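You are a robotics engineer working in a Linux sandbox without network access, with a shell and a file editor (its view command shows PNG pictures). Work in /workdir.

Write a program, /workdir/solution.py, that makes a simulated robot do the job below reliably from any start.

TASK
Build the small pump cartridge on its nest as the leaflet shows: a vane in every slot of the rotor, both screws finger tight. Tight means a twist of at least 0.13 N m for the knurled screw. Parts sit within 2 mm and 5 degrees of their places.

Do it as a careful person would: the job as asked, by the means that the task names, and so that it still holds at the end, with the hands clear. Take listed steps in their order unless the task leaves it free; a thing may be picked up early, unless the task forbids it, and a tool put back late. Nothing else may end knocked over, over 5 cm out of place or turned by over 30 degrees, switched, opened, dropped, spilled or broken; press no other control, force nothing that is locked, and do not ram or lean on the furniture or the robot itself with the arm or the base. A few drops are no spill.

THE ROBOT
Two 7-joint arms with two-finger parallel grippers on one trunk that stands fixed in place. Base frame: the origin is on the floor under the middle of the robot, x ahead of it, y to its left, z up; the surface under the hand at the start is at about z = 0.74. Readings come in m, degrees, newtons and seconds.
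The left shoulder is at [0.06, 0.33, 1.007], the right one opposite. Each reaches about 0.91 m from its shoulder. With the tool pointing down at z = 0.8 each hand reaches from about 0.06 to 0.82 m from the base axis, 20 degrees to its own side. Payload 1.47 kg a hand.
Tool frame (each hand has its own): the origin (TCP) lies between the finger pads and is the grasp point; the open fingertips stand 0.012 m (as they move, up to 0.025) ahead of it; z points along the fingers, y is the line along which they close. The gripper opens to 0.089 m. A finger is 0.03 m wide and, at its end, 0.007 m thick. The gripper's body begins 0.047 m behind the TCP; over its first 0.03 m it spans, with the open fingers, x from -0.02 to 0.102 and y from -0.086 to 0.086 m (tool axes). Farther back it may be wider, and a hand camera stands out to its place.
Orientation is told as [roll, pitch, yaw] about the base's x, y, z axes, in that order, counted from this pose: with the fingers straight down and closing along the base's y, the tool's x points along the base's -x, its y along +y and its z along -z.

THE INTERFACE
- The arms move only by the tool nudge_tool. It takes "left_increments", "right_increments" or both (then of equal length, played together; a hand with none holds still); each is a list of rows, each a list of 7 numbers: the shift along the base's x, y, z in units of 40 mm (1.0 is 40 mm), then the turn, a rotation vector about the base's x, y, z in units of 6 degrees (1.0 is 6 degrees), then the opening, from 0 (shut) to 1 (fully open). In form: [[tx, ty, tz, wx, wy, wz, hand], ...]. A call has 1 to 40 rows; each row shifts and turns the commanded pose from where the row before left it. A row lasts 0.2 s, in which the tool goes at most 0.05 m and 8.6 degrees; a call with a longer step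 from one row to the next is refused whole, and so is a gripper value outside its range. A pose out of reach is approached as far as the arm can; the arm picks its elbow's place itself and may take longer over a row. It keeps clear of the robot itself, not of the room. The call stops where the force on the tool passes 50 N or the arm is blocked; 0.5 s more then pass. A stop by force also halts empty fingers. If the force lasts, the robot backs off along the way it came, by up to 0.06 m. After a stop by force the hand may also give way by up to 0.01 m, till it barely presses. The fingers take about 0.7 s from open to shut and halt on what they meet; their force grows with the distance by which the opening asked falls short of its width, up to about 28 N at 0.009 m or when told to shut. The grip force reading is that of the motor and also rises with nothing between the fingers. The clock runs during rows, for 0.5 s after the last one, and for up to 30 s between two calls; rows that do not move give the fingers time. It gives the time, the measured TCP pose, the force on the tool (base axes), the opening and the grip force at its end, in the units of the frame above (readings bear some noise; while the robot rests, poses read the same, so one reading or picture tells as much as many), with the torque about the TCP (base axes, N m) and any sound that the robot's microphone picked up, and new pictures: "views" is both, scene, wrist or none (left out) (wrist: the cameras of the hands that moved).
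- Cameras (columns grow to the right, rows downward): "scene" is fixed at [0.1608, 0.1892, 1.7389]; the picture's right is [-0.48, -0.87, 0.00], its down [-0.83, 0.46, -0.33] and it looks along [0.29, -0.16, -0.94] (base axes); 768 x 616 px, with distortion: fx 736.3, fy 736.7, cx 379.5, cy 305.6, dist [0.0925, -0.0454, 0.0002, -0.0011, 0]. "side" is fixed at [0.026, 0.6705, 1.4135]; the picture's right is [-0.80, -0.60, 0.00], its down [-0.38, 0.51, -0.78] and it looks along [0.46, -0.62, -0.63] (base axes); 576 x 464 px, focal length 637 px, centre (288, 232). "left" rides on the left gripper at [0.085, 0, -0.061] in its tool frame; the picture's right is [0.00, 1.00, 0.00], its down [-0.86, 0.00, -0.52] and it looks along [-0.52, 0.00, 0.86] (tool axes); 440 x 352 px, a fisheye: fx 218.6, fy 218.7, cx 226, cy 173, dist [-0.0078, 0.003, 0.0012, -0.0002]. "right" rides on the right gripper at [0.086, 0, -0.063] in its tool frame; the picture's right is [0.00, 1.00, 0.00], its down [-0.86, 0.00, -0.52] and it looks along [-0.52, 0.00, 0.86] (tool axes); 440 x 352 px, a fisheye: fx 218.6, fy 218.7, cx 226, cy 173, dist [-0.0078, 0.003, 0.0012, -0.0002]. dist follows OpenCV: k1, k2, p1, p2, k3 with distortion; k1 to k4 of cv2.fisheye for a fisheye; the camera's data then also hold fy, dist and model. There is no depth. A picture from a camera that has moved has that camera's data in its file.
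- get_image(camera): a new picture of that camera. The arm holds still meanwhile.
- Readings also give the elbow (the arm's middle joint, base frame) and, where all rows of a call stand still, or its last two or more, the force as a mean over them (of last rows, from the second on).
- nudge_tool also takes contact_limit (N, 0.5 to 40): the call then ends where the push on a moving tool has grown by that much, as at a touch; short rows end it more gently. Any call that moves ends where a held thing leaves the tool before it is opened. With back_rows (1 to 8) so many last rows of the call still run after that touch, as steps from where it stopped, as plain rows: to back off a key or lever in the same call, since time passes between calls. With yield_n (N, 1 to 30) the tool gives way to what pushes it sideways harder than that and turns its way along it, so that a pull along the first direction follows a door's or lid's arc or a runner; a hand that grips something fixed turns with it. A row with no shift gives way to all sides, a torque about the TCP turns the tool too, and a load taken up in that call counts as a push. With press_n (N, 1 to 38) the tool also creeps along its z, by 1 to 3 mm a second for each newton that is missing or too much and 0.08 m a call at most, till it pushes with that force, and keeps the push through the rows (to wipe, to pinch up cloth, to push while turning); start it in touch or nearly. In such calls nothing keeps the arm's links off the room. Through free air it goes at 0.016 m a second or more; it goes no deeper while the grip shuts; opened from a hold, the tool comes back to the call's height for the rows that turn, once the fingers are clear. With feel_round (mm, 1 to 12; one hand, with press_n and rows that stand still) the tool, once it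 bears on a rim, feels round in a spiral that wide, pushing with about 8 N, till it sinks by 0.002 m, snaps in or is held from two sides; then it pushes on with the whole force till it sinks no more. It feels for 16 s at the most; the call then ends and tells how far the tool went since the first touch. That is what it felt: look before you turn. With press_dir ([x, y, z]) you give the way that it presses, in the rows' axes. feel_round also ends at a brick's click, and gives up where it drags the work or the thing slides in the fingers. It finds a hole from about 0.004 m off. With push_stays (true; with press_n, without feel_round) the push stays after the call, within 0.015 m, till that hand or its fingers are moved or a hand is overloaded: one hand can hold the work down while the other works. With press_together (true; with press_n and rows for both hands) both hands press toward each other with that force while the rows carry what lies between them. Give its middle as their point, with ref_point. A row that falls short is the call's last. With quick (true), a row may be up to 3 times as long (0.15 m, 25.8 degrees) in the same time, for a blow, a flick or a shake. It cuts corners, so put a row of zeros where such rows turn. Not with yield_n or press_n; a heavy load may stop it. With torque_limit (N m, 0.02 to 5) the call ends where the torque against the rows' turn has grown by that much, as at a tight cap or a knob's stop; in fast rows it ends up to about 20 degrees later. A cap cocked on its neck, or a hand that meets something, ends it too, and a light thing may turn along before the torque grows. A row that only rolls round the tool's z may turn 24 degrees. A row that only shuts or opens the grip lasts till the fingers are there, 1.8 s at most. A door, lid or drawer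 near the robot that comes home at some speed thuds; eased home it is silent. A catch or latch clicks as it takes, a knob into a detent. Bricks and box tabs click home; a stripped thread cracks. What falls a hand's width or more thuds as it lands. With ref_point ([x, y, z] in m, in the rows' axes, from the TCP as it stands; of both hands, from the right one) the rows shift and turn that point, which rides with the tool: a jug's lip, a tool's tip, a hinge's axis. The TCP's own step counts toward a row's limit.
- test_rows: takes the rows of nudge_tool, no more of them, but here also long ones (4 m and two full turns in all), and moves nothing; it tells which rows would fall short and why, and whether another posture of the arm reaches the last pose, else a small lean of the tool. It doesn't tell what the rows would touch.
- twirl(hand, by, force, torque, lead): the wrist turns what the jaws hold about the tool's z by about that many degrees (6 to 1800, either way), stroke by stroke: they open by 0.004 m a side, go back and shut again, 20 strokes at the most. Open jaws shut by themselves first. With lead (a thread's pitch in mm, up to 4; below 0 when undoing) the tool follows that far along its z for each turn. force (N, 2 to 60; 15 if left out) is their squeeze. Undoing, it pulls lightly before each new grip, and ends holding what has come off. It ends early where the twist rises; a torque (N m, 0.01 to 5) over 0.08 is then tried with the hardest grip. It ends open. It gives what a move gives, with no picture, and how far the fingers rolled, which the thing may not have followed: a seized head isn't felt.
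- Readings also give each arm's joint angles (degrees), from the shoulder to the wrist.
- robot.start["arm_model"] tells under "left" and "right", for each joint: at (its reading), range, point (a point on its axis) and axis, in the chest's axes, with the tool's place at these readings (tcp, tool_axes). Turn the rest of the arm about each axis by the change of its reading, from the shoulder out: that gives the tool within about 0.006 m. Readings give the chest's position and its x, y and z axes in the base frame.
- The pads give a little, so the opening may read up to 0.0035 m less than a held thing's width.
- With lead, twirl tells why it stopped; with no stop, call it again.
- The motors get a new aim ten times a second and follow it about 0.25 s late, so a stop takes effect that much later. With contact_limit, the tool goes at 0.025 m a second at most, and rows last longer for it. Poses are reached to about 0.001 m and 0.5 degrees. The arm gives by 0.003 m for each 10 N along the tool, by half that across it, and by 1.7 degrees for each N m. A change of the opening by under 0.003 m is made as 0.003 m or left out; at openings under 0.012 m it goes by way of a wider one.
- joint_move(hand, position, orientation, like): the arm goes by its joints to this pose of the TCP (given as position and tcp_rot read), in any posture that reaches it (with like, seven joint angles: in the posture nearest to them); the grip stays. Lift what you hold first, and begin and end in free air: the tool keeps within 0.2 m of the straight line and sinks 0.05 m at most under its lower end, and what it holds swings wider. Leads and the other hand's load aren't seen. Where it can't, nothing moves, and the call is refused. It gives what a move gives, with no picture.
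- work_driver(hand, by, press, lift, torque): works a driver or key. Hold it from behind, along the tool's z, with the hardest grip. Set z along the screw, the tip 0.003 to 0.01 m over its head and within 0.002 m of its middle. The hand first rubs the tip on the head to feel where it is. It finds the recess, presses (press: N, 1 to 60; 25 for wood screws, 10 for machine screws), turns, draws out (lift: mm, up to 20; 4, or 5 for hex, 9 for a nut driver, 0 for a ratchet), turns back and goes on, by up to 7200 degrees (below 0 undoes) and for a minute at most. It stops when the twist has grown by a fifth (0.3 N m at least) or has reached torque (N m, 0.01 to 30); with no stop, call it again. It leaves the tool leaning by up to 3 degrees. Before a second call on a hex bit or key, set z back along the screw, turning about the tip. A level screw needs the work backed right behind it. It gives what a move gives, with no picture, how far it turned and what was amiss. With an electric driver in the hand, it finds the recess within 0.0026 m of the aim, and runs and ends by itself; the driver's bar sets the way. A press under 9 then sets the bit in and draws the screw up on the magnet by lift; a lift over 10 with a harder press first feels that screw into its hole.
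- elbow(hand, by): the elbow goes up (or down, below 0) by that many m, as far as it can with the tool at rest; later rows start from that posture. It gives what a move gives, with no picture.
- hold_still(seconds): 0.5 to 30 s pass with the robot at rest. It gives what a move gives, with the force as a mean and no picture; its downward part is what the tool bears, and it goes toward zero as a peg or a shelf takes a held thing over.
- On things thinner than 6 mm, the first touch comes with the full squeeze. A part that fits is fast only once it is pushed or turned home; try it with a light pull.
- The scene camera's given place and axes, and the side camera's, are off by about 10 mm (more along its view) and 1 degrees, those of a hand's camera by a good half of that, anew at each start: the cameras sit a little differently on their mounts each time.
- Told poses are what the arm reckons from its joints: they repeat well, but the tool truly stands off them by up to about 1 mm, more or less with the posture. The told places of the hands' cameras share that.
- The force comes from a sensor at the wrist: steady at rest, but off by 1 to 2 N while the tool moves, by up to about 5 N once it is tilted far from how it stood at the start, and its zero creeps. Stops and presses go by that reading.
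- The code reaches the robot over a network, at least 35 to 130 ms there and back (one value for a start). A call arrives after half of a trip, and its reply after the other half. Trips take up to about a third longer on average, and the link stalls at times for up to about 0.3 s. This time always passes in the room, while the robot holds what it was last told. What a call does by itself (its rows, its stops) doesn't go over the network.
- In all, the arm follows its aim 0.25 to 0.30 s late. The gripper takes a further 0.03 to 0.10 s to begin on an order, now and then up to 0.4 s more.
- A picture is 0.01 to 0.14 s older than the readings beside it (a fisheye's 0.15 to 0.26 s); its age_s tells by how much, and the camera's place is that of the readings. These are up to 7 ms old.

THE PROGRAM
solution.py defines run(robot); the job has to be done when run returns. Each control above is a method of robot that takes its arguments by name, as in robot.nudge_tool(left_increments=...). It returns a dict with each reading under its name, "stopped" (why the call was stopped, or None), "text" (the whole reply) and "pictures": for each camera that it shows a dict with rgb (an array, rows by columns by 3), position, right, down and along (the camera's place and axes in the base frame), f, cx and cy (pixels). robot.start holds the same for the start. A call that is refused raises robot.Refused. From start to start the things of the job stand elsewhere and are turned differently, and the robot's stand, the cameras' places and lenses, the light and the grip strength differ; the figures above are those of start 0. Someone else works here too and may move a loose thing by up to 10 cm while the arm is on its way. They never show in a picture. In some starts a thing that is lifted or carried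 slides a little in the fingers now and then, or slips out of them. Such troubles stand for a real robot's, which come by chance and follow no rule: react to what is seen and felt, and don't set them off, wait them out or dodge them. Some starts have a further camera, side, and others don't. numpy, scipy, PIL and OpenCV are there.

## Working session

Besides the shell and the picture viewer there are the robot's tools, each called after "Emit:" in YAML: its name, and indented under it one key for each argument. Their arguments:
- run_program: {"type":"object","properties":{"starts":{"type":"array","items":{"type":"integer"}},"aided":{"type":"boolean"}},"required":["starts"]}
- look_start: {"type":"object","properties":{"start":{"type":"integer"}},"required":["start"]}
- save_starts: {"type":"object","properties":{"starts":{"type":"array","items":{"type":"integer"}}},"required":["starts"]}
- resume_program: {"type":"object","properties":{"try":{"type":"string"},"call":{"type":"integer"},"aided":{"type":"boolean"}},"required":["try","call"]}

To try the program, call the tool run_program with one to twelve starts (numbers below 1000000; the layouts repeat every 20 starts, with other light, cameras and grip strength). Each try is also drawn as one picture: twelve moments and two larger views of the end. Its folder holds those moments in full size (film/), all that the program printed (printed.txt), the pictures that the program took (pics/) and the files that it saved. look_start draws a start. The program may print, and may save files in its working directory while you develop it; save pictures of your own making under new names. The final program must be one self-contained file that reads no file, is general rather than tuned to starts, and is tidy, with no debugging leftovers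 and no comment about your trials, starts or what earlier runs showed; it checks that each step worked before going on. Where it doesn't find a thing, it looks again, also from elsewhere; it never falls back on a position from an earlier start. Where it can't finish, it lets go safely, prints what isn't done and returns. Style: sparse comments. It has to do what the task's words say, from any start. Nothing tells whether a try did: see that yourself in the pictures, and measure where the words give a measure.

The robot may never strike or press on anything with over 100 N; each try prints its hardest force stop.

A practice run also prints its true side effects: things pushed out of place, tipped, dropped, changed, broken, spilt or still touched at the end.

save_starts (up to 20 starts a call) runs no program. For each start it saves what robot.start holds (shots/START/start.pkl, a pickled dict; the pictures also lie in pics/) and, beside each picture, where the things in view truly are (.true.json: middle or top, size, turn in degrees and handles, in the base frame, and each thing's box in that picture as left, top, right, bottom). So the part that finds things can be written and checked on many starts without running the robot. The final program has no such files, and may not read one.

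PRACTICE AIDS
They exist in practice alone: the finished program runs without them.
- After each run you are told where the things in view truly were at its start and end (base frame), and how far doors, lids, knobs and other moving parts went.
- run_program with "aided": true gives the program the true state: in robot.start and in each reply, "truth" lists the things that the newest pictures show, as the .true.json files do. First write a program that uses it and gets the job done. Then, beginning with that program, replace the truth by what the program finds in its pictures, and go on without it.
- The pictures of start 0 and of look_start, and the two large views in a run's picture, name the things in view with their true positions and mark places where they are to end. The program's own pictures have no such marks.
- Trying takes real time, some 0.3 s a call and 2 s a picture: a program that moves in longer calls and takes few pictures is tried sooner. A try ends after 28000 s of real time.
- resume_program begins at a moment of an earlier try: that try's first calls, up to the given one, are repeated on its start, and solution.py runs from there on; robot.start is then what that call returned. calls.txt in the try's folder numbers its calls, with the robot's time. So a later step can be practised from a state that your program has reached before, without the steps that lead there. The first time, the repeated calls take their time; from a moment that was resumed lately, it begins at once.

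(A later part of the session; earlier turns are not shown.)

Emit:
run_program:
  starts: [3,16,18,20,24,25,1,2,4,6,7,12]
  aided: true

```text
start 3: the program ran to its end; ended at 1552 s after 675 calls; force stops 0; side effects: none; picture: runs/018_start3/film.png
truly, at the start (base frame, m): outlet plate middle [0.453, 0.114, 0.75], turned -148.0 degrees; small cam ring middle [0.672, 0.435, 0.752], turned -93.0 degrees; slotted rotor middle [0.67, -0.104, 0.752], turned 150.0 degrees; small vane middle [0.39, -0.036, 0.757], turned 11.0 degrees; small vane middle [0.397, -0.069, 0.757], turned 11.0 degrees; small vane middle [0.403, -0.103, 0.757], turned 11.0 degrees; small vane middle [0.409, -0.136, 0.757], turned 11.0 degrees; small vane middle [0.416, -0.169, 0.757], turned 11.0 degrees; small vane middle [0.429, -0.028, 0.757], turned 11.0 degrees; small vane middle [0.436, -0.062, 0.757], turned 11.0 degrees; small vane middle [0.442, -0.095, 0.757], turned 11.0 degrees; small vane middle [0.449, -0.129, 0.757], turned 11.0 degrees; small vane middle [0.455, -0.162, 0.757], turned 11.0 degrees; inlet cover middle [0.645, 0.153, 0.753], turned 31.0 degrees; short dowel middle [0.544, -0.096, 0.771], turned -79.0 degrees; short dowel middle [0.551, -0.136, 0.771], turned -79.0 degrees
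truly, at the end (base frame, m): outlet plate middle [0.55, 0.099, 0.77], turned -90.0 degrees; small cam ring middle [0.55, 0.099, 0.792], turned -90.0 degrees; slotted rotor middle [0.55, 0.1, 0.792], turned 161.0 degrees; small vane middle [0.551, 0.122, 0.792], turned 88.0 degrees; small vane middle [0.538, 0.117, 0.792], turned -55.0 degrees; small vane middle [0.536, 0.081, 0.792], turned 53.0 degrees; small vane middle [0.55, 0.077, 0.792], turned 89.0 degrees; small vane middle [0.563, 0.082, 0.792], turned -55.0 degrees; small vane middle [0.53, 0.094, 0.792], turned -163.0 degrees; small vane middle [0.571, 0.106, 0.792], turned 16.0 degrees; small vane middle [0.529, 0.107, 0.792], turned -19.0 degrees; small vane middle [0.571, 0.092, 0.792], turned -19.0 degrees; small vane middle [0.563, 0.117, 0.792], turned 53.0 degrees; inlet cover middle [0.551, 0.1, 0.817], turned 90.0 degrees; short dowel middle [0.515, 0.099, 0.797], turned -61.0 degrees; short dowel middle [0.586, 0.099, 0.797], turned -88.0 degrees
The cartridge is built and both screws are tight.
 185    STOP stopped in row 17 (right hand): the held thing left the tool; the commanded pose is now the measu
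 185 TROUBLE the vane slipped out of the fingers
 322    STOP stopped in row 13 (right hand): the held thing left the tool; the commanded pose is now the measu
 322 TROUBLE the vane slipped out of the fingers
 337 TROUBLE the vane is not in the fingers
 388 TROUBLE the vane is not in the fingers
 476    STOP stopped in row 9 (left hand): the held thing left the tool; the commanded pose is now the measure
 476 TROUBLE the vane slipped out of the fingers
 real 2083 cpu 84

start 16: the program ran to its end; ended at 1310 s after 525 calls; force stops 0; side effects: none; picture: runs/018_start16/film.png
truly, at the start (base frame, m): outlet plate middle [0.436, 0.164, 0.75], turned 51.0 degrees; small cam ring middle [0.45, 0.049, 0.752], turned 2.0 degrees; slotted rotor middle [0.424, 0.274, 0.752], turned -84.0 degrees; small vane middle [0.484, -0.054, 0.757], turned -4.0 degrees; small vane middle [0.482, -0.088, 0.757], turned -4.0 degrees; small vane middle [0.48, -0.122, 0.757], turned -4.0 degrees; small vane middle [0.477, -0.156, 0.757], turned -4.0 degrees; small vane middle [0.475, -0.19, 0.757], turned -4.0 degrees; small vane middle [0.524, -0.057, 0.757], turned -4.0 degrees; small vane middle [0.522, -0.091, 0.757], turned -4.0 degrees; small vane middle [0.519, -0.125, 0.757], turned -4.0 degrees; small vane middle [0.517, -0.159, 0.757], turned -4.0 degrees; small vane middle [0.515, -0.193, 0.757], turned -4.0 degrees; inlet cover middle [0.587, 0.246, 0.753], turned -90.0 degrees; short dowel middle [0.653, -0.105, 0.771], turned -82.0 degrees; short dowel middle [0.659, -0.144, 0.771], turned -82.0 degrees
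truly, at the end (base frame, m): outlet plate middle [0.55, 0.05, 0.77], turned 88.0 degrees; small cam ring middle [0.55, 0.05, 0.792], turned -92.0 degrees; slotted rotor middle [0.55, 0.05, 0.792], turned -90.0 degrees; small vane middle [0.537, 0.032, 0.792], turned 54.0 degrees; small vane middle [0.57, 0.043, 0.792], turned -18.0 degrees; small vane middle [0.53, 0.056, 0.792], turned -18.0 degrees; small vane middle [0.529, 0.043, 0.792], turned 18.0 degrees; small vane middle [0.571, 0.057, 0.792], turned 18.0 degrees; small vane middle [0.562, 0.033, 0.792], turned -54.0 degrees; small vane middle [0.537, 0.067, 0.792], turned -54.0 degrees; small vane middle [0.55, 0.028, 0.792], turned 90.0 degrees; small vane middle [0.55, 0.072, 0.792], turned 90.0 degrees; small vane middle [0.562, 0.067, 0.792], turned 54.0 degrees; inlet cover middle [0.55, 0.05, 0.817], turned -92.0 degrees; short dowel middle [0.586, 0.049, 0.797], turned -94.0 degrees; short dowel middle [0.515, 0.051, 0.798], turned -90.0 degrees
The cartridge is built and both screws are tight.
 303    STOP stopped in row 7 (left hand): the held thing left the tool; the commanded pose is now the measure
 303 TROUBLE the vane slipped out of the fingers
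 real 2132 cpu 46

start 18: the program ran to its end; ended at 653 s after 340 calls; force stops 0; side effects: none; picture: runs/018_start18/film.png
truly, at the start (base frame, m): outlet plate middle [0.433, -0.031, 0.75], turned 14.0 degrees; small cam ring middle [0.657, 0.296, 0.752], turned -53.0 degrees; slotted rotor middle [0.648, 0.135, 0.752], turned -57.0 degrees; small vane middle [0.431, -0.159, 0.757], turned -9.0 degrees; small vane middle [0.426, -0.193, 0.757], turned -9.0 degrees; small vane middle [0.42, -0.227, 0.757], turned -9.0 degrees; small vane middle [0.415, -0.26, 0.757], turned -9.0 degrees; small vane middle [0.41, -0.294, 0.757], turned -9.0 degrees; small vane middle [0.471, -0.166, 0.757], turned -9.0 degrees; small vane middle [0.465, -0.199, 0.757], turned -9.0 degrees; small vane middle [0.46, -0.233, 0.757], turned -9.0 degrees; small vane middle [0.455, -0.266, 0.757], turned -9.0 degrees; small vane middle [0.449, -0.3, 0.757], turned -9.0 degrees; inlet cover middle [0.512, 0.116, 0.753], turned 85.0 degrees; short dowel middle [0.646, -0.026, 0.771], turned -80.0 degrees; short dowel middle [0.654, -0.065, 0.771], turned -80.0 degrees
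truly, at the end (base frame, m): outlet plate middle [0.55, -0.001, 0.77], turned 89.0 degrees; small cam ring middle [0.55, 0.0, 0.792], turned -91.0 degrees; slotted rotor middle [0.55, 0.0, 0.792], turned -89.0 degrees; small vane middle [0.509, -0.04, 0.75], turned -5.0 degrees; small vane middle [0.537, -0.018, 0.792], turned 54.0 degrees; small vane middle [0.53, 0.007, 0.792], turned -18.0 degrees; small vane middle [0.53, -0.006, 0.792], turned 18.0 degrees; small vane middle [0.571, -0.006, 0.792], turned -17.0 degrees; small vane middle [0.537, 0.018, 0.792], turned -54.0 degrees; small vane middle [0.563, -0.017, 0.792], turned -53.0 degrees; small vane middle [0.55, -0.021, 0.792], turned 91.0 degrees; small vane middle [0.55, 0.022, 0.792], turned 90.0 degrees; small vane middle [0.562, 0.017, 0.792], turned 55.0 degrees; inlet cover middle [0.512, 0.116, 0.753], turned 85.0 degrees; short dowel middle [0.585, -0.001, 0.797], turned -91.0 degrees; short dowel middle [0.514, 0.0, 0.798], turned -90.0 degrees
Stopped: no hand can bring the vane to its place. Not done: fit the vanes, fit the cover, put in the screws, tighten the screws.
 236    STOP stopped in row 2 (right hand): the held thing left the tool; the commanded pose is now the measur
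 261    STOP stopped in row 13 (right hand): the held thing left the tool; the commanded pose is now the measu
 261 TROUBLE the vane slipped out of the fingers
 270 TROUBLE postponed no hand can bring the vane to its place
 338 TROUBLE postponed no hand can bring the vane to its place
 338 TROUBLE stopped no hand can bring the vane to its place
 real 995 cpu 40

start 20: the program ran to its end; ended at 1271 s after 465 calls; force stops 0; side effects: none; picture: runs/018_start20/film.png
truly, at the start (base frame, m): outlet plate middle [0.439, 0.147, 0.75], turned -46.0 degrees; small cam ring middle [0.578, 0.389, 0.752], turned 142.0 degrees; slotted rotor middle [0.582, -0.06, 0.752], turned 71.0 degrees; small vane middle [0.412, -0.025, 0.757], turned -28.0 degrees; small vane middle [0.396, -0.055, 0.757], turned -28.0 degrees; small vane middle [0.38, -0.085, 0.757], turned -28.0 degrees; small vane middle [0.364, -0.115, 0.757], turned -28.0 degrees; small vane middle [0.348, -0.145, 0.757], turned -28.0 degrees; small vane middle [0.447, -0.044, 0.757], turned -28.0 degrees; small vane middle [0.431, -0.074, 0.757], turned -28.0 degrees; small vane middle [0.415, -0.104, 0.757], turned -28.0 degrees; small vane middle [0.399, -0.134, 0.757], turned -28.0 degrees; small vane middle [0.383, -0.164, 0.757], turned -28.0 degrees; inlet cover middle [0.587, 0.235, 0.753], turned -130.0 degrees; short dowel middle [0.531, -0.146, 0.771], turned -76.0 degrees; short dowel middle [0.541, -0.185, 0.771], turned -76.0 degrees
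truly, at the end (base frame, m): outlet plate middle [0.5, 0.049, 0.77], turned -91.0 degrees; small cam ring middle [0.5, 0.05, 0.792], turned 88.0 degrees; slotted rotor middle [0.5, 0.05, 0.792], turned 89.0 degrees; small vane middle [0.487, 0.033, 0.792], turned 53.0 degrees; small vane middle [0.48, 0.057, 0.792], turned -19.0 degrees; small vane middle [0.479, 0.043, 0.792], turned 18.0 degrees; small vane middle [0.52, 0.042, 0.792], turned -19.0 degrees; small vane middle [0.523, 0.057, 0.792], turned 16.0 degrees; small vane middle [0.487, 0.067, 0.792], turned -55.0 degrees; small vane middle [0.512, 0.032, 0.792], turned -55.0 degrees; small vane middle [0.499, 0.028, 0.792], turned -91.0 degrees; small vane middle [0.5, 0.072, 0.792], turned -91.0 degrees; small vane middle [0.513, 0.067, 0.792], turned 53.0 degrees; inlet cover middle [0.5, 0.049, 0.817], turned -91.0 degrees; short dowel middle [0.465, 0.05, 0.797], turned -33.0 degrees; short dowel middle [0.536, 0.048, 0.797], turned -92.0 degrees
The cartridge is built and both screws are tight.
 218    STOP stopped in row 6 (left hand): the held thing left the tool; the commanded pose is now the measure
 218 TROUBLE the vane slipped out of the fingers
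 real 2087 cpu 39

start 24: the program ran to its end; ended at 1213 s after 485 calls; force stops 0; side effects: none; picture: runs/018_start24/film.png
truly, at the start (base frame, m): outlet plate middle [0.676, 0.41, 0.75], turned -60.0 degrees; small cam ring middle [0.535, 0.366, 0.752], turned 56.0 degrees; slotted rotor middle [0.501, 0.093, 0.752], turned 118.0 degrees; small vane middle [0.576, -0.108, 0.757], turned -27.0 degrees; small vane middle [0.561, -0.138, 0.757], turned -27.0 degrees; small vane middle [0.545, -0.169, 0.757], turned -27.0 degrees; small vane middle [0.53, -0.199, 0.757], turned -27.0 degrees; small vane middle [0.514, -0.229, 0.757], turned -27.0 degrees; small vane middle [0.612, -0.126, 0.757], turned -27.0 degrees; small vane middle [0.596, -0.157, 0.757], turned -27.0 degrees; small vane middle [0.581, -0.187, 0.757], turned -27.0 degrees; small vane middle [0.565, -0.217, 0.757], turned -27.0 degrees; small vane middle [0.55, -0.247, 0.757], turned -27.0 degrees; inlet cover middle [0.523, 0.2, 0.753], turned -85.0 degrees; short dowel middle [0.711, 0.001, 0.771], turned -103.0 degrees; short dowel middle [0.702, -0.038, 0.771], turned -103.0 degrees
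truly, at the end (base frame, m): outlet plate middle [0.6, 0.05, 0.77], turned -92.0 degrees; small cam ring middle [0.6, 0.05, 0.792], turned 89.0 degrees; slotted rotor middle [0.6, 0.05, 0.792], turned 124.0 degrees; small vane middle [0.615, 0.069, 0.792], turned 54.0 degrees; small vane middle [0.58, 0.057, 0.792], turned -20.0 degrees; small vane middle [0.62, 0.042, 0.792], turned -20.0 degrees; small vane middle [0.579, 0.044, 0.792], turned 16.0 degrees; small vane middle [0.62, 0.056, 0.792], turned 16.0 degrees; small vane middle [0.588, 0.068, 0.792], turned -56.0 degrees; small vane middle [0.612, 0.032, 0.792], turned -56.0 degrees; small vane middle [0.599, 0.027, 0.792], turned -92.0 degrees; small vane middle [0.587, 0.033, 0.792], turned 52.0 degrees; small vane middle [0.601, 0.072, 0.792], turned 88.0 degrees; inlet cover middle [0.6, 0.05, 0.817], turned -92.0 degrees; short dowel middle [0.635, 0.049, 0.797], turned -95.0 degrees; short dowel middle [0.564, 0.051, 0.797], turned -113.0 degrees
The cartridge is built and both screws are tight.
 379    STOP stopped in row 5 (left hand): the held thing left the tool; the commanded pose is now the measure
 379 TROUBLE the cover slipped out of the fingers
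 real 1904 cpu 51

start 25: the program ran to its end; ended at 1096 s after 447 calls; force stops 0; side effects: none; picture: runs/018_start25/film.png
truly, at the start (base frame, m): outlet plate middle [0.587, 0.167, 0.75], turned -97.0 degrees; small cam ring middle [0.516, 0.385, 0.752], turned -107.0 degrees; slotted rotor middle [0.759, 0.097, 0.752], turned 96.0 degrees; small vane middle [0.561, -0.038, 0.757], turned -18.0 degrees; small vane middle [0.55, -0.07, 0.757], turned -18.0 degrees; small vane middle [0.54, -0.103, 0.757], turned -18.0 degrees; small vane middle [0.53, -0.135, 0.757], turned -18.0 degrees; small vane middle [0.52, -0.168, 0.757], turned -18.0 degrees; small vane middle [0.599, -0.05, 0.757], turned -18.0 degrees; small vane middle [0.589, -0.082, 0.757], turned -18.0 degrees; small vane middle [0.578, -0.115, 0.757], turned -18.0 degrees; small vane middle [0.568, -0.147, 0.757], turned -18.0 degrees; small vane middle [0.558, -0.18, 0.757], turned -18.0 degrees; inlet cover middle [0.688, 0.323, 0.753], turned -50.0 degrees; short dowel middle [0.683, -0.057, 0.771], turned -62.0 degrees; short dowel middle [0.702, -0.093, 0.771], turned -62.0 degrees
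truly, at the end (base frame, m): outlet plate middle [0.65, 0.049, 0.77], turned -91.0 degrees; small cam ring middle [0.65, 0.049, 0.792], turned -90.0 degrees; slotted rotor middle [0.65, 0.05, 0.792], turned 89.0 degrees; small vane middle [0.637, 0.032, 0.792], turned 53.0 degrees; small vane middle [0.671, 0.042, 0.792], turned -19.0 degrees; small vane middle [0.672, 0.056, 0.792], turned 16.0 degrees; small vane middle [0.629, 0.057, 0.792], turned -19.0 degrees; small vane middle [0.628, 0.043, 0.792], turned 16.0 degrees; small vane middle [0.638, 0.067, 0.792], turned -55.0 degrees; small vane middle [0.663, 0.032, 0.792], turned -55.0 degrees; small vane middle [0.65, 0.027, 0.792], turned -91.0 degrees; small vane middle [0.651, 0.072, 0.792], turned 89.0 degrees; small vane middle [0.663, 0.066, 0.792], turned 52.0 degrees; inlet cover middle [0.65, 0.049, 0.817], turned -91.0 degrees; short dowel middle [0.614, 0.05, 0.797], turned -31.0 degrees; short dowel middle [0.686, 0.049, 0.797], turned -8.0 degrees
The cartridge is built and both screws are tight.
 141    STOP stopped in row 5 (left hand): the held thing left the tool; the commanded pose is now the measure
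 141 TROUBLE the rotor slipped out of the fingers
 307    STOP stopped in row 7 (left hand): the held thing left the tool; the commanded pose is now the measure
 307 TROUBLE the vane slipped out of the fingers
 real 1772 cpu 49

start 1: the program ran to its end; ended at 1241 s after 499 calls; force stops 0; side effects: none; picture: runs/018_start1/film.png
truly, at the start (base frame, m): outlet plate middle [0.603, -0.002, 0.75], turned 171.0 degrees; small cam ring middle [0.373, -0.066, 0.752], turned -1.0 degrees; slotted rotor middle [0.563, 0.124, 0.752], turned -102.0 degrees; small vane middle [0.391, -0.155, 0.757], turned -13.0 degrees; small vane middle [0.384, -0.188, 0.757], turned -13.0 degrees; small vane middle [0.376, -0.221, 0.757], turned -13.0 degrees; small vane middle [0.369, -0.254, 0.757], turned -13.0 degrees; small vane middle [0.361, -0.287, 0.757], turned -13.0 degrees; small vane middle [0.43, -0.163, 0.757], turned -13.0 degrees; small vane middle [0.423, -0.196, 0.757], turned -13.0 degrees; small vane middle [0.415, -0.23, 0.757], turned -13.0 degrees; small vane middle [0.408, -0.263, 0.757], turned -13.0 degrees; small vane middle [0.401, -0.296, 0.757], turned -13.0 degrees; inlet cover middle [0.458, 0.204, 0.753], turned 93.0 degrees; short dowel middle [0.601, -0.104, 0.771], turned -115.0 degrees; short dowel middle [0.584, -0.14, 0.771], turned -115.0 degrees
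truly, at the end (base frame, m): outlet plate middle [0.5, 0.001, 0.77], turned 90.0 degrees; small cam ring middle [0.5, 0.0, 0.792], turned -90.0 degrees; slotted rotor middle [0.5, 0.0, 0.792], turned -126.0 degrees; small vane middle [0.487, -0.017, 0.792], turned 54.0 degrees; small vane middle [0.48, 0.007, 0.792], turned -18.0 degrees; small vane middle [0.52, 0.006, 0.792], turned 17.0 degrees; small vane middle [0.512, -0.017, 0.792], turned -54.0 degrees; small vane middle [0.499, -0.021, 0.792], turned 90.0 degrees; inlet cover middle [0.499, 0.001, 0.817], turned 90.0 degrees; short dowel middle [0.535, 0.001, 0.798], turned -85.0 degrees; short dowel middle [0.464, 0.0, 0.798], turned -89.0 degrees; knurled screw middle [0.475, 0.025, 0.81], turned -153.0 degrees; knurled screw middle [0.525, -0.024, 0.81], turned -162.0 degrees
The cartridge is built and both screws are tight.
 170    STOP stopped in row 7 (right hand): the held thing left the tool; the commanded pose is now the measur
 170 TROUBLE the vane slipped out of the fingers
 263    STOP stopped in row 6 (right hand): the held thing left the tool; the commanded pose is now the measur
 263 TROUBLE the vane slipped out of the fingers
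 real 1855 cpu 54

start 2: the program ran to its end; ended at 782 s after 429 calls; force stops 0; side effects: none; picture: runs/018_start2/film.png
truly, at the start (base frame, m): outlet plate middle [0.694, 0.096, 0.75], turned -153.0 degrees; small cam ring middle [0.484, 0.252, 0.752], turned 72.0 degrees; slotted rotor middle [0.508, 0.069, 0.752], turned 98.0 degrees; small vane middle [0.487, -0.042, 0.757], turned -15.0 degrees; small vane middle [0.478, -0.075, 0.757], turned -15.0 degrees; small vane middle [0.469, -0.108, 0.757], turned -15.0 degrees; small vane middle [0.46, -0.14, 0.757], turned -15.0 degrees; small vane middle [0.451, -0.173, 0.757], turned -15.0 degrees; small vane middle [0.525, -0.052, 0.757], turned -15.0 degrees; small vane middle [0.516, -0.085, 0.757], turned -15.0 degrees; small vane middle [0.508, -0.118, 0.757], turned -15.0 degrees; small vane middle [0.499, -0.151, 0.757], turned -15.0 degrees; small vane middle [0.49, -0.184, 0.757], turned -15.0 degrees; inlet cover middle [0.625, 0.36, 0.753], turned 166.0 degrees; short dowel middle [0.612, -0.065, 0.771], turned -88.0 degrees; short dowel middle [0.613, -0.105, 0.771], turned -88.0 degrees
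truly, at the end (base frame, m): outlet plate middle [0.6, 0.101, 0.77], turned -90.0 degrees; small cam ring middle [0.6, 0.1, 0.792], turned 90.0 degrees; slotted rotor middle [0.6, 0.1, 0.792], turned 89.0 degrees; small vane middle [0.587, 0.082, 0.792], turned 52.0 degrees; small vane middle [0.621, 0.093, 0.792], turned -19.0 degrees; small vane middle [0.58, 0.107, 0.792], turned -19.0 degrees; small vane middle [0.62, 0.106, 0.792], turned 17.0 degrees; small vane middle [0.578, 0.094, 0.792], turned 17.0 degrees; small vane middle [0.588, 0.118, 0.792], turned -55.0 degrees; small vane middle [0.612, 0.083, 0.792], turned -55.0 degrees; small vane middle [0.6, 0.078, 0.792], turned 89.0 degrees; small vane middle [0.6, 0.122, 0.792], turned 89.0 degrees; small vane middle [0.613, 0.118, 0.792], turned 52.0 degrees; inlet cover middle [0.601, 0.1, 0.817], turned 90.0 degrees; short dowel middle [0.565, 0.1, 0.798], turned -91.0 degrees; short dowel middle [0.636, 0.1, 0.798], turned -93.0 degrees
Stopped: no hand can bring the screw to its place. Not done: put in the screws, tighten the screws.
   3 STOP refused it found no way there; nothing moved
 281    STOP stopped in row 2 (left hand): the held thing left the tool; the commanded pose is now the measure
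 417    STOP stopped in row 15 (right hand): the held thing left the tool; the commanded pose is now the measu
 417 TROUBLE the screw slipped out of the fingers
 426 TROUBLE postponed no hand can bring the screw to its place
 426 TROUBLE stopped no hand can bring the screw to its place
 real 1310 cpu 45

start 4: the program ran to its end; ended at 1172 s after 469 calls; force stops 0; side effects: none; picture: runs/018_start4/film.png
truly, at the start (base frame, m): outlet plate middle [0.676, 0.41, 0.75], turned -60.0 degrees; small cam ring middle [0.535, 0.366, 0.752], turned 56.0 degrees; slotted rotor middle [0.501, 0.093, 0.752], turned 118.0 degrees; small vane middle [0.576, -0.108, 0.757], turned -27.0 degrees; small vane middle [0.561, -0.138, 0.757], turned -27.0 degrees; small vane middle [0.545, -0.169, 0.757], turned -27.0 degrees; small vane middle [0.53, -0.199, 0.757], turned -27.0 degrees; small vane middle [0.514, -0.229, 0.757], turned -27.0 degrees; small vane middle [0.612, -0.126, 0.757], turned -27.0 degrees; small vane middle [0.596, -0.157, 0.757], turned -27.0 degrees; small vane middle [0.581, -0.187, 0.757], turned -27.0 degrees; small vane middle [0.565, -0.217, 0.757], turned -27.0 degrees; small vane middle [0.55, -0.247, 0.757], turned -27.0 degrees; inlet cover middle [0.523, 0.2, 0.753], turned -85.0 degrees; short dowel middle [0.711, 0.001, 0.771], turned -103.0 degrees; short dowel middle [0.702, -0.038, 0.771], turned -103.0 degrees
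truly, at the end (base frame, m): outlet plate middle [0.6, 0.049, 0.77], turned -91.0 degrees; small cam ring middle [0.6, 0.05, 0.792], turned 89.0 degrees; slotted rotor middle [0.6, 0.05, 0.792], turned 126.0 degrees; small vane middle [0.62, 0.043, 0.792], turned -18.0 degrees; small vane middle [0.587, 0.032, 0.792], turned 54.0 degrees; small vane middle [0.622, 0.057, 0.792], turned 17.0 degrees; small vane middle [0.58, 0.043, 0.792], turned 18.0 degrees; small vane middle [0.58, 0.056, 0.792], turned -18.0 degrees; small vane middle [0.612, 0.033, 0.792], turned -54.0 degrees; small vane middle [0.587, 0.067, 0.792], turned -54.0 degrees; small vane middle [0.6, 0.028, 0.792], turned -90.0 degrees; small vane middle [0.6, 0.071, 0.792], turned -90.0 degrees; small vane middle [0.613, 0.067, 0.792], turned 54.0 degrees; inlet cover middle [0.6, 0.049, 0.817], turned -91.0 degrees; short dowel middle [0.565, 0.05, 0.798], turned -93.0 degrees; short dowel middle [0.636, 0.049, 0.797], turned -91.0 degrees
The cartridge is built and both screws are tight.
 real 1832 cpu 35

start 6: the program ran to its end; ended at 1243 s after 494 calls; force stops 0; side effects: none; picture: runs/018_start6/film.png
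truly, at the start (base frame, m): outlet plate middle [0.632, 0.242, 0.75], turned -45.0 degrees; small cam ring middle [0.596, 0.382, 0.752], turned 95.0 degrees; slotted rotor middle [0.486, 0.162, 0.752], turned -64.0 degrees; small vane middle [0.434, -0.075, 0.757], turned 1.0 degrees; small vane middle [0.435, -0.109, 0.757], turned 1.0 degrees; small vane middle [0.435, -0.143, 0.757], turned 1.0 degrees; small vane middle [0.436, -0.177, 0.757], turned 1.0 degrees; small vane middle [0.437, -0.211, 0.757], turned 1.0 degrees; small vane middle [0.474, -0.074, 0.757], turned 1.0 degrees; small vane middle [0.475, -0.108, 0.757], turned 1.0 degrees; small vane middle [0.475, -0.142, 0.757], turned 1.0 degrees; small vane middle [0.476, -0.176, 0.757], turned 1.0 degrees; small vane middle [0.477, -0.21, 0.757], turned 1.0 degrees; inlet cover middle [0.643, 0.043, 0.753], turned -135.0 degrees; short dowel middle [0.65, -0.129, 0.771], turned -75.0 degrees; short dowel middle [0.661, -0.168, 0.771], turned -75.0 degrees
truly, at the end (base frame, m): outlet plate middle [0.55, 0.05, 0.77], turned -91.0 degrees; small cam ring middle [0.55, 0.05, 0.792], turned 89.0 degrees; slotted rotor middle [0.55, 0.05, 0.792], turned -55.0 degrees; small vane middle [0.535, 0.031, 0.792], turned 53.0 degrees; small vane middle [0.55, 0.029, 0.792], turned 89.0 degrees; small vane middle [0.551, 0.071, 0.792], turned 88.0 degrees; small vane middle [0.562, 0.033, 0.792], turned -55.0 degrees; small vane middle [0.538, 0.068, 0.792], turned -56.0 degrees; small vane middle [0.53, 0.044, 0.792], turned 17.0 degrees; small vane middle [0.529, 0.057, 0.792], turned -19.0 degrees; small vane middle [0.572, 0.057, 0.792], turned 16.0 degrees; small vane middle [0.571, 0.043, 0.792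], turned -19.0 degrees; small vane middle [0.563, 0.067, 0.792], turned 52.0 degrees; inlet cover middle [0.55, 0.05, 0.817], turned -91.0 degrees; short dowel middle [0.514, 0.05, 0.797], turned -52.0 degrees; short dowel middle [0.585, 0.049, 0.797], turned -95.0 degrees
The cartridge is built and both screws are tight.
 179    STOP stopped in row 7 (left hand): the held thing left the tool; the commanded pose is now the measure
 179 TROUBLE the vane slipped out of the fingers
 real 1931 cpu 44

start 7: the program ran to its end; ended at 1027 s after 527 calls; force stops 0; side effects: none; picture: runs/018_start7/film.png
truly, at the start (base frame, m): outlet plate middle [0.604, 0.1, 0.75], turned -120.0 degrees; small cam ring middle [0.445, 0.275, 0.752], turned -139.0 degrees; slotted rotor middle [0.407, -0.061, 0.752], turned 58.0 degrees; small vane middle [0.447, -0.151, 0.757], turned -15.0 degrees; small vane middle [0.438, -0.184, 0.757], turned -15.0 degrees; small vane middle [0.429, -0.217, 0.757], turned -15.0 degrees; small vane middle [0.42, -0.25, 0.757], turned -15.0 degrees; small vane middle [0.412, -0.283, 0.757], turned -15.0 degrees; small vane middle [0.485, -0.162, 0.757], turned -15.0 degrees; small vane middle [0.477, -0.195, 0.757], turned -15.0 degrees; small vane middle [0.468, -0.227, 0.757], turned -15.0 degrees; small vane middle [0.459, -0.26, 0.757], turned -15.0 degrees; small vane middle [0.45, -0.293, 0.757], turned -15.0 degrees; inlet cover middle [0.602, 0.35, 0.753], turned -61.0 degrees; short dowel middle [0.573, -0.206, 0.771], turned -100.0 degrees; short dowel middle [0.566, -0.245, 0.771], turned -100.0 degrees
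truly, at the end (base frame, m): outlet plate middle [0.55, 0.0, 0.77], turned -91.0 degrees; small cam ring middle [0.55, 0.0, 0.792], turned -91.0 degrees; slotted rotor middle [0.55, 0.0, 0.792], turned 54.0 degrees; small vane middle [0.537, -0.018, 0.792], turned 54.0 degrees; small vane middle [0.571, -0.007, 0.792], turned -18.0 degrees; small vane middle [0.529, 0.007, 0.792], turned -18.0 degrees; small vane middle [0.528, -0.007, 0.792], turned 18.0 degrees; small vane middle [0.57, 0.006, 0.792], turned 18.0 degrees; small vane middle [0.563, -0.018, 0.792], turned -54.0 degrees; small vane middle [0.55, -0.022, 0.792], turned -90.0 degrees; small vane middle [0.538, 0.017, 0.792], turned -54.0 degrees; small vane middle [0.55, 0.021, 0.792], turned 90.0 degrees; small vane middle [0.563, 0.018, 0.792], turned 55.0 degrees; inlet cover middle [0.551, 0.0, 0.817], turned -91.0 degrees; short dowel middle [0.515, 0.0, 0.798], turned -91.0 degrees; short dowel middle [0.586, -0.001, 0.798], turned -92.0 degrees
Stopped: no hand can bring the screw to its place. Not done: put in the screws, tighten the screws.
 244    STOP stopped in row 9 (right hand): the held thing left the tool; the commanded pose is now the measur
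 244 TROUBLE the vane slipped out of the fingers
 477 TROUBLE the screw does not go in
 497 TROUBLE the screw is not in the fingers
 505 TROUBLE postponed no hand can bring the screw to its place
 525 TROUBLE postponed no hand can bring the screw to its place
 525 TROUBLE stopped no hand can bring the screw to its place
 real 1591 cpu 65

start 12: the program ran to its end; ended at 1666 s after 715 calls; force stops 0; side effects: none; picture: runs/018_start12/film.png
truly, at the start (base frame, m): outlet plate middle [0.39, 0.141, 0.75], turned -109.0 degrees; small cam ring middle [0.421, 0.378, 0.752], turned -28.0 degrees; slotted rotor middle [0.546, 0.039, 0.752], turned 130.0 degrees; small vane middle [0.324, -0.172, 0.757], turned 26.0 degrees; small vane middle [0.339, -0.202, 0.757], turned 26.0 degrees; small vane middle [0.354, -0.233, 0.757], turned 26.0 degrees; small vane middle [0.369, -0.263, 0.757], turned 26.0 degrees; small vane middle [0.383, -0.294, 0.757], turned 26.0 degrees; small vane middle [0.36, -0.154, 0.757], turned 26.0 degrees; small vane middle [0.375, -0.185, 0.757], turned 26.0 degrees; small vane middle [0.39, -0.215, 0.757], turned 26.0 degrees; small vane middle [0.405, -0.246, 0.757], turned 26.0 degrees; small vane middle [0.419, -0.276, 0.757], turned 26.0 degrees; inlet cover middle [0.555, 0.302, 0.753], turned -52.0 degrees; short dowel middle [0.515, -0.148, 0.771], turned -87.0 degrees; short dowel middle [0.516, -0.188, 0.771], turned -87.0 degrees
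truly, at the end (base frame, m): outlet plate middle [0.45, 0.0, 0.77], turned -91.0 degrees; small cam ring middle [0.45, 0.0, 0.792], turned -92.0 degrees; slotted rotor middle [0.45, 0.0, 0.792], turned 127.0 degrees; small vane middle [0.464, 0.02, 0.792], turned 55.0 degrees; small vane middle [0.45, 0.021, 0.792], turned 91.0 degrees; small vane middle [0.437, 0.017, 0.792], turned 127.0 degrees; small vane middle [0.45, -0.022, 0.792], turned 91.0 degrees; small vane middle [0.462, -0.017, 0.792], turned 127.0 degrees; small vane middle [0.47, 0.006, 0.792], turned 19.0 degrees; small vane middle [0.43, -0.007, 0.792], turned 19.0 degrees; small vane middle [0.471, -0.007, 0.792], turned -17.0 degrees; small vane middle [0.43, 0.006, 0.792], turned -17.0 degrees; small vane middle [0.437, -0.018, 0.792], turned 55.0 degrees; inlet cover middle [0.45, 0.0, 0.817], turned -91.0 degrees; short dowel middle [0.414, 0.001, 0.797], turned -105.0 degrees; short dowel middle [0.486, -0.001, 0.797], turned -93.0 degrees
The cartridge is built and both screws are tight.
  64    STOP stopped in row 10 (right hand): the held thing left the tool; the commanded pose is now the measu
  64 TROUBLE the dowel slipped out of the fingers
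 612    STOP stopped in row 7 (left hand): the held thing left the tool; the commanded pose is now the measure
 612 TROUBLE the cover slipped out of the fingers
 real 2199 cpu 126
```

```bash
cd /workdir; echo == 18; awk '$1>=228 && $1<=275' runs/018_start18/log.txt | cut -c1-230; echo == 2; awk '($1>=276 && $1<=292) || $1>=405' runs/018_start2/log.txt | cut -c1-230
```

```text
== 18
 230 measure rotor 0.84 [0.25 0.24 0.26] [   0.56   -0.26 -108.17]
 230 measure ring 0.79 [-0.27  0.02  0.15] [-0.02  0.22 -0.51]
 231 over [-0.13 -0.14 25.6   0.19] [0.5 0.2 0.4]
 233 down 0 [-0.63 -0.08 14.3   0.19] [ 0.3 -0.1  0.8]
 233 root from 22.54338146036804 camera outside
 234 root at 20.546192588710078 0.899623590954452
 234 seated [ 0.76 -0.37 14.8   0.19] [0.2 0.9 0.6]
 236    STOP stopped in row 2 (right hand): the held thing left the tool; the commanded pose is now the measured one
 237 truth [('vane', [0.55, 0.022, 0.792], 90.0, 0)]
 237 # advance vane t 451.8
 237 plan vane ('right', 12.5, 'w', 4, 'lean', 0, 0, 'room', 7.3, 5.2, 'wind', 193, 161, 'rotor', [562.0, 18.0])
 239 measure vane tray 0.82 [0.08 0.8  0.11] 
 239 measure vane 1.0 [-0.43 -0.31  0.03] 
 242 grip 3.4 [0.5 0.2 0.7] [ 0.4  -0.13  0.58  0.3  -0.   -0.1 ]
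 245 measure rotor 0.86 [ 0.19  0.02 -0.57] [   0.52   -0.44 -108.73]
 245 measure ring 0.74 [ 0.09 -0.29  0.18] [ 0.07 -0.07 -0.33]
 247 over [-0.    0.41 26.   -0.05] [0.5 0.  0.6]
 249 down 0 [-0.22  0.37 14.   -0.05] [ 0.3 -0.1  0.9]
 250 turned -1.6775765859796437 [ 0.8 -0.3  0.2]
 250 root from 22.53831861025437 camera outside
 251 root at 20.424583954421518 1.2305569223582007
 251 seated [ 0.88 -0.45 14.1   0.92] [1.  0.8 0.5]
 254 truth [('vane', [0.562, 0.017, 0.792], 55.0, 0)]
 254 # advance vane t 484.4
 254 plan vane ('right', 13.8, 'w', 4, 'lean', 0, 0, 'room', 7.3, 5.2, 'wind', 214, 159, 'rotor', [537.0, -17.0])
 256 measure vane tray 0.98 [-0.25 -0.37 -0.11] 
 256 measure vane 0.77 [-0.67 -0.34  0.16] 
 259 grip 3.4 [0.4 0.  0.6] [ 0.17 -0.17  0.38 -0.1   0.1   0.08]
 261    STOP stopped in row 13 (right hand): the held thing left the tool; the commanded pose is now the measured one
 261 TROUBLE the vane slipped out of the fingers
 262 # hunt vane t 501.3
 270 locate cover [0.35, 0.13, 0.13] [0.76, 0.19, 0.19] [-0.58  1.63  2.1 ]
 270 locate pin tray [0.4] [0.03] [ -4.65 -19.49 -10.03]
 270 look_for [535.56 -18.99] [(0.66, [509.0, -40.0, 10.0], 90, False), (0.59, [509.0, -40.0, 10.0], 92, False), (0.35, [509.0, 80.0, 14.0], 90, False)]
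 270 found [([0.509, -0.04, 0.75], -5.0, 90)]
 270 # advance vane t None
 270 TROUBLE postponed no hand can bring the vane to its place
 270 # advance vane t None
 270 plan vane ('right', 13.8, 'w', 4, 'lean', 0, 0, 'room', 7.3, 5.2, 'wind', 210, 159, 'rotor', [537.0, -17.0])
 272 measure vane tray 0.97 [-0.25 -0.25  0.07] 
 272 measure vane 1.0 [-0.48 -0.13  0.  ] 
 275 grip 3.4 [0.6 0.  0.6] [-0.25 -0.21  0.98 -0.    0.1   0.06]
== 2
 277 down 0 [ 0.09 -0.18 14.7   0.14] [-0.2 -0.1  0.3]
 278 turned -1.7184694383497003 [-0.1 -0.2  0.3]
 278 root from 22.203095368658932 camera inside
 279 root at 20.766041691121856 1.3597793142400532
 279 seated [-0.53 -0.01 14.6   0.28] [-0.8 -1.1 -0.2]
 281    STOP stopped in row 2 (left hand): the held thing left the tool; the commanded pose is now the measured one
 282 truth [('vane', [0.587, 0.082, 0.792], 54.0, 0)]
 282 # advance vane t 510.9
 282 plan vane ('left', 14.2, 'w', 4, 'lean', 0, 0, 'room', 7.3, 4.0, 'wind', 210, 185, 'rotor', [621.0, 93.0])
 284 measure vane tray 1.0 [-0.06  0.31  0.05] 
 284 measure vane 0.77 [0.12 0.01 0.09] 
 287 grip 3.6 [-0.3 -0.4  0.2] [-0.09 -0.71 -0.12 -0.2  -0.    0.01]
 290 measure rotor 0.71 [ 0.58 -0.17 -0.85] [  0.19  -0.62 -72.85]
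 290 measure ring 0.68 [-0.43  0.45  0.7 ] [-0.58 -0.06  1.94]
 405 over [ 0.34 -0.01 37.5   0.33] [ 1.1 -0.2  0.1]
 407 down 0 [ 0.38 -0.14  1.7   0.33] [ 1.2 -0.2 -0.4]
 408    push [-0.34 -0.1   1.3 ] [-0.4 -0.8  0.6] [ 0.05  0.13 -0.01]
 408 seated [-0.08 -0.2  -0.7   0.33] [ 0.8 -1.   0.2]
 410 truth []
 410 # advance screw t 736.0
 410 plan screw ('right', 6.6, 'w', 18.5, 'lean', 0, 0, 'room', 20.0, 11.7, 'wind', 303, 296, 'cover', [626.0, 76.0])
 412 measure pin tray 0.95 [-0.48  0.21  0.04] 
 412 measure screw 0.54 [ 0.21 -0.28  0.  ] 
 415 grip 17.7 [ 1.1 -0.3  0.8] [ 0.33 -0.76  0.3   0.1  -0.   -0.05]
 417    STOP stopped in row 15 (right hand): the held thing left the tool; the commanded pose is now the measured one
 417 TROUBLE the screw slipped out of the fingers
 418 # hunt screw t 753.4
 426 locate vane tray [0.6] [0.22] [-10.47  11.34  -9.14]
 426 locate pin tray [0.22] [0.09] [-29.22  31.06  40.52]
 426 look_for [623.87  41.53] [(0.77, [589.0, 21.0, 7.0], 83, False), (0.71, [589.0, 21.0, 7.0], 84, False), (0.3, [595.0, 22.0, 6.0], 84, False)]
 426 found []
 426 # advance screw t None
 426 TROUBLE postponed no hand can bring the screw to its place
 426 TROUBLE stopped no hand can bring the screw to its place
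 428 swing right [-56. -25.  -1. 136.  -0.  69. -57.] 0.6
```

```bash
cd /workdir; echo == 7; awk '$1>=420' runs/018_start7/log.txt | cut -c1-230; grep -h " slot " runs/018_start*/log.txt | awk '{print ($1<260 && 0?"":""), $1, $3,$4,$5}' | paste - - - - - - - - | cut -c1-200
```

```text
== 7
 421 held cover 0.67 [ 0.    0.28 -0.41  0.01 -0.12  0.19] y 0.28
 423 held cover 0.66 [ 0.    0.07 -0.06 -0.01  0.06 -0.27] y 0.34
 424 over [-0.1   0.13 21.63 -0.06] [ 0.   0.3 -5.1]
 426 down 0 [ 0.2   0.24  2.33 -0.16] [ 0.   0.3 -4.9]
 427 seated [ 0.17 -0.16 -0.17 -0.16] [ 0.4  0.3 -1.7]
 430 measure cover 0.67 [-0.18  0.06 -0.06] [-0.17  0.06 -0.4 ]
 430 truth [('plate', [0.55, 0.0, 0.77], -90.0, 0), ('ring', [0.55, 0.0, 0.792], -91.0, 0), ('rotor', [0.55, 0.0, 0.792], 54.0, 0), ('cover', [0.55, 0.0, 0.817], -91.0, 0)]
 430 # advance screw t None
 430 plan screw ('right', 6.5, 'w', 18.5, 'lean', 0, 0, 'room', 17.4, 11.7, 'wind', 106, 98, 'cover', [525.0, 25.0])
 432 swing left [-56. -25.  -1. 136.  -0.  70. -56.] 1.7
 433 swing right [  5.   9.   2. 112.  -1.  59. -74.] 0.8
 435 measure pin tray 0.69 [ 2.37 -1.44 -0.18] 
 435 measure screw 0.19 [0.47 0.34 0.  ] 
 438 grip 18.0 [0.3 0.4 1.6] [ 0.55 -0.07  0.4   0.1  -0.2   0.09]
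 441 measure cover 0.7 [-0.46 -0.12  0.1 ] [-0.64 -0.05 -0.3 ]
 446 over [ 0.3  -0.48 38.6   0.26] [0.3 0.5 1. ]
 448    push [ 1.1   0.46 32.6 ] [ 2.1  1.5 -7.6] [-0.12  0.05  0.  ]
 449    push [-0.35  0.18 32.6 ] [ 1.7  1.1 -6.9] [-0.11  0.04  0.  ]
 449 down 0 [-0.22 -0.18 35.6   0.26] [0.  0.  1.9]
 452 measure cover 0.69 [-0.09  0.18 -0.22] [-0.72  0.13 -0.52]
 453 over [-0.39 -0.15 38.   -0.02] [ 0.2 -0.2  0.7]
 455    push [ 0.59  0.55 32.3 ] [ 1.1  1.8 -5.6] [-0.06 -0.02 -0.01]
 456    push [ 0.56  0.24 32.2 ] [ 1.4  1.  -5.3] [-0.09  0.04 -0.01]
 456 down 1 [ 0.09  1.1  35.2  -0.12] [-0.2  0.   2.1]
 457 felt [-3.02  2.   32.   -0.92] [-2.5 -1.5 10. ]
 460 measure cover 0.64 [ 0.27  0.08 -0.04] [-0.45  0.21 -0.56]
 461 over [ 0.54 -0.38 38.1  -0.39] [-0.1  0.1  1. ]
 463    push [-0.34  0.27 28.8 ] [-0.3 -0.3 -0.9] [-0.11 -0.02  0.  ]
 464    push [-0.11  0.6  28.8 ] [-0.2 -0.3 -0.8] [-0.08 -0.05  0.01]
 464 down 2 [-0.01  0.02 31.8  -0.39] [-0.1  0.1  1.9]
 465 felt [-2.63  4.32 29.2  -1.79] [-2.9  0.8  8.3]
 468 measure cover 0.75 [-0.1  -0.56 -0.1 ] [-0.56 -0.35 -0.66]
 470 over [-0.56 -0.51 38.2   0.21] [-1.9  1.5  1.5]
 472    push [-0.24  0.03 26.3 ] [ 0.  -0.3  0.8] [-0.13 -0.06  0.  ]
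 473    push [-0.14  0.27 26.3 ] [ 0.3 -0.4  0.7] [-0.16 -0.07  0.  ]
 474    push [-0.28  0.42 26.3 ] [ 0.6 -0.5  0.9] [-0.17  0.01  0.  ]
 474 down 3 [-0.27 -0.19 29.3   0.21] [0.  0.3 2.1]
 475 felt [-5.73 -1.01 25.8  -0.59] [-0.1  1.5  7.9]
 477 TROUBLE the screw does not go in
 479 measure pin tray 0.7 [-0.01 -0.15 -0.11] 
 483 over [-0.13  0.55 20.4  -0.1 ] [0.  0.5 1.3]
 485    push [0.42 0.17 4.8 ] [-0.3 -0.1  0.6] [-0.15 -0.04  0.  ]
 486    push [0.55 0.09 4.8 ] [-0.4  0.2  1. ] [-0.15 -0.03  0.  ]
 487    push [0.4  0.06 4.7 ] [ 0.4 -0.1  0.6] [-0.08  0.02  0.  ]
 487 down 0 [-0.4   0.58  7.7  -0.1 ] [0.2 0.3 2. ]
 488    push [ 0.32 -0.03  9.7 ] [-0.1  0.1 -0.2] [-0.11  0.04  0.  ]
 489    push [ 0.33 -0.04  9.7 ] [-0.4  0.  -0.1] [-0.12 -0.01  0.  ]
 489 seated [-0.3   0.59  7.7  -0.1 ] [-0.2  0.3  1.9]
 491 truth []
 491 # advance screw t 954.8
 491 plan screw ('right', 4.5, 'w', 18.5, 'lean', 0, 0, 'room', 17.4, 11.7, 'wind', 106, 98, 'cover', [526.0, 25.0])
 493 measure pin tray 0.66 [0.62 0.12 0.08] 
 493 measure screw 0.15 [ 0.03 -0.03  0.  ] 
 496 grip 0.0 [-0.2  0.4  1.7] [ 0.42 -0.45 -0.1   0.1   0.    0.33]
 497 TROUBLE the screw is not in the fingers
 497 # hunt screw t 963.4
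 505 locate vane tray [0.6] [0.97] [-1.46  0.3   0.15]
 505 locate pin tray [0.96] [0.96] [ 8.28 -0.2   0.01]
 505 look_for [ 560.91 -276.66] [(0.77, [495.0, -302.0, 7.0], 83, False), (0.7, [495.0, -302.0, 7.0], 84, False), (0.63, [496.0, -302.0, 8.0], 86, False)]
 505 found []
 505 # advance screw t None
 505 TROUBLE postponed no hand can bring the screw to its place
 505 # advance screw t None
 505 plan screw ('right', 4.2, 'w', 18.5, 'lean', 0, 0, 'room', 20.0, 11.7, 'wind', 180, 178, 'cover', [526.0, 25.0])
 507 measure pin tray 0.97 [ 0.04 -0.23 -0.05] 
 507 measure screw 0.67 [-0.1   0.18  0.  ] 
 510 grip 17.7 [0.1 0.4 1.7] [-0.13  0.64 -0.6   0.1   0.1  -0.23]
 513 measure cover 0.82 [ 0.58 -0.3  -0.19] [ 0.02 -0.66 -0.85]
 520 over [ 0.99 -0.43 38.7   0.1 ] [-0.3  0.3  1.1]
 522 down 0 [ 1.  -0.2  2.2  0.1] [-0.2  0.7  1.2]
 523    push [-0.16 -0.19  1.6 ] [-0.3 -0.2  0.7] [-0.1  -0.03  0.02]
 523 seated [ 0.27 -0.48 -0.4   0.1 ] [-0.5  0.5  1.9]
 525 truth []
 525 # advance screw t 1022.2
 525 TROUBLE postponed no hand can bring the screw to its place
 525 TROUBLE stopped no hand can bring the screw to its place
 527 swing right [-56. -25.  -1. 136.  -1.  69. -56.] 0.7
 143 16 158 0.1	 145 15 106 0.15	 147 9 72 0.12	 396 130 158 0.82	 399 62 105 0.59	 401 31 54 0.57	 404 36 66 0.54	 406 88 123 0.71
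 405 19 142 0.14	 407 7 52 0.14	 409 12 71 0.17	 592 107 143 0.75	 595 28 55 0.51	 597 43 73 0.58	 599 57 84 0.68	 601 80 112 0.72
 159 11 132 0.09	 161 9 66 0.14	 163 10 70 0.15	 414 97 131 0.74	 416 39 66 0.6	 418 47 78 0.61	 420 57 84 0.69	 422 85 118 0.73
 166 6 129 0.05	 168 23 127 0.18	 170 6 60 0.1	 148 15 135 0.11	 150 12 61 0.2	 152 5 66 0.08	 356 92 135 0.68	 358 29 62 0.47
 360 37 62 0.61	 362 51 86 0.6	 364 61 99 0.61	 155 11 120 0.09	 157 10 51 0.2	 159 6 72 0.09	 349 97 119 0.81	 351 27 50 0.54
 353 46 83 0.55	 355 56 85 0.66	 357 89 120 0.74	 177 12 120 0.1	 179 13 48 0.27	 181 6 70 0.08	 362 67 124 0.54	 364 27 50 0.55
 366 39 67 0.57	 368 54 93 0.58	 370 69 102 0.68	 169 14 132 0.1	 171 10 53 0.19	 173 15 68 0.22	 349 101 133 0.76	 351 29 53 0.55
 353 46 77 0.6	 355 65 91 0.71	 357 73 106 0.69	 157 12 126 0.1	 160 5 57 0.08	 162 5 64 0.08	 564 90 123 0.73	 566 31 58 0.53
 568 38 65 0.59	 570 59 85 0.69	 572 81 116 0.7	 185 12 100 0.12	 187 7 45 0.15	 189 4 69 0.06	 361 71 106 0.67	 363 26 49 0.53
 365 42 73 0.58	 367 54 87 0.62	 369 58 91 0.64	 150 14 123 0.11	 152 11 54 0.2	 154 8 70 0.12	 370 93 119 0.78	 373 29 56 0.52
 375 36 68 0.53	 377 52 82 0.64	 379 75 111 0.68	 149 13 115 0.11	 151 13 56 0.22	 153 14 63 0.22	 403 71 119 0.6	 405 28 56 0.5
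 407 40 69 0.58	 409 57 84 0.67	 411 59 90 0.65					
```

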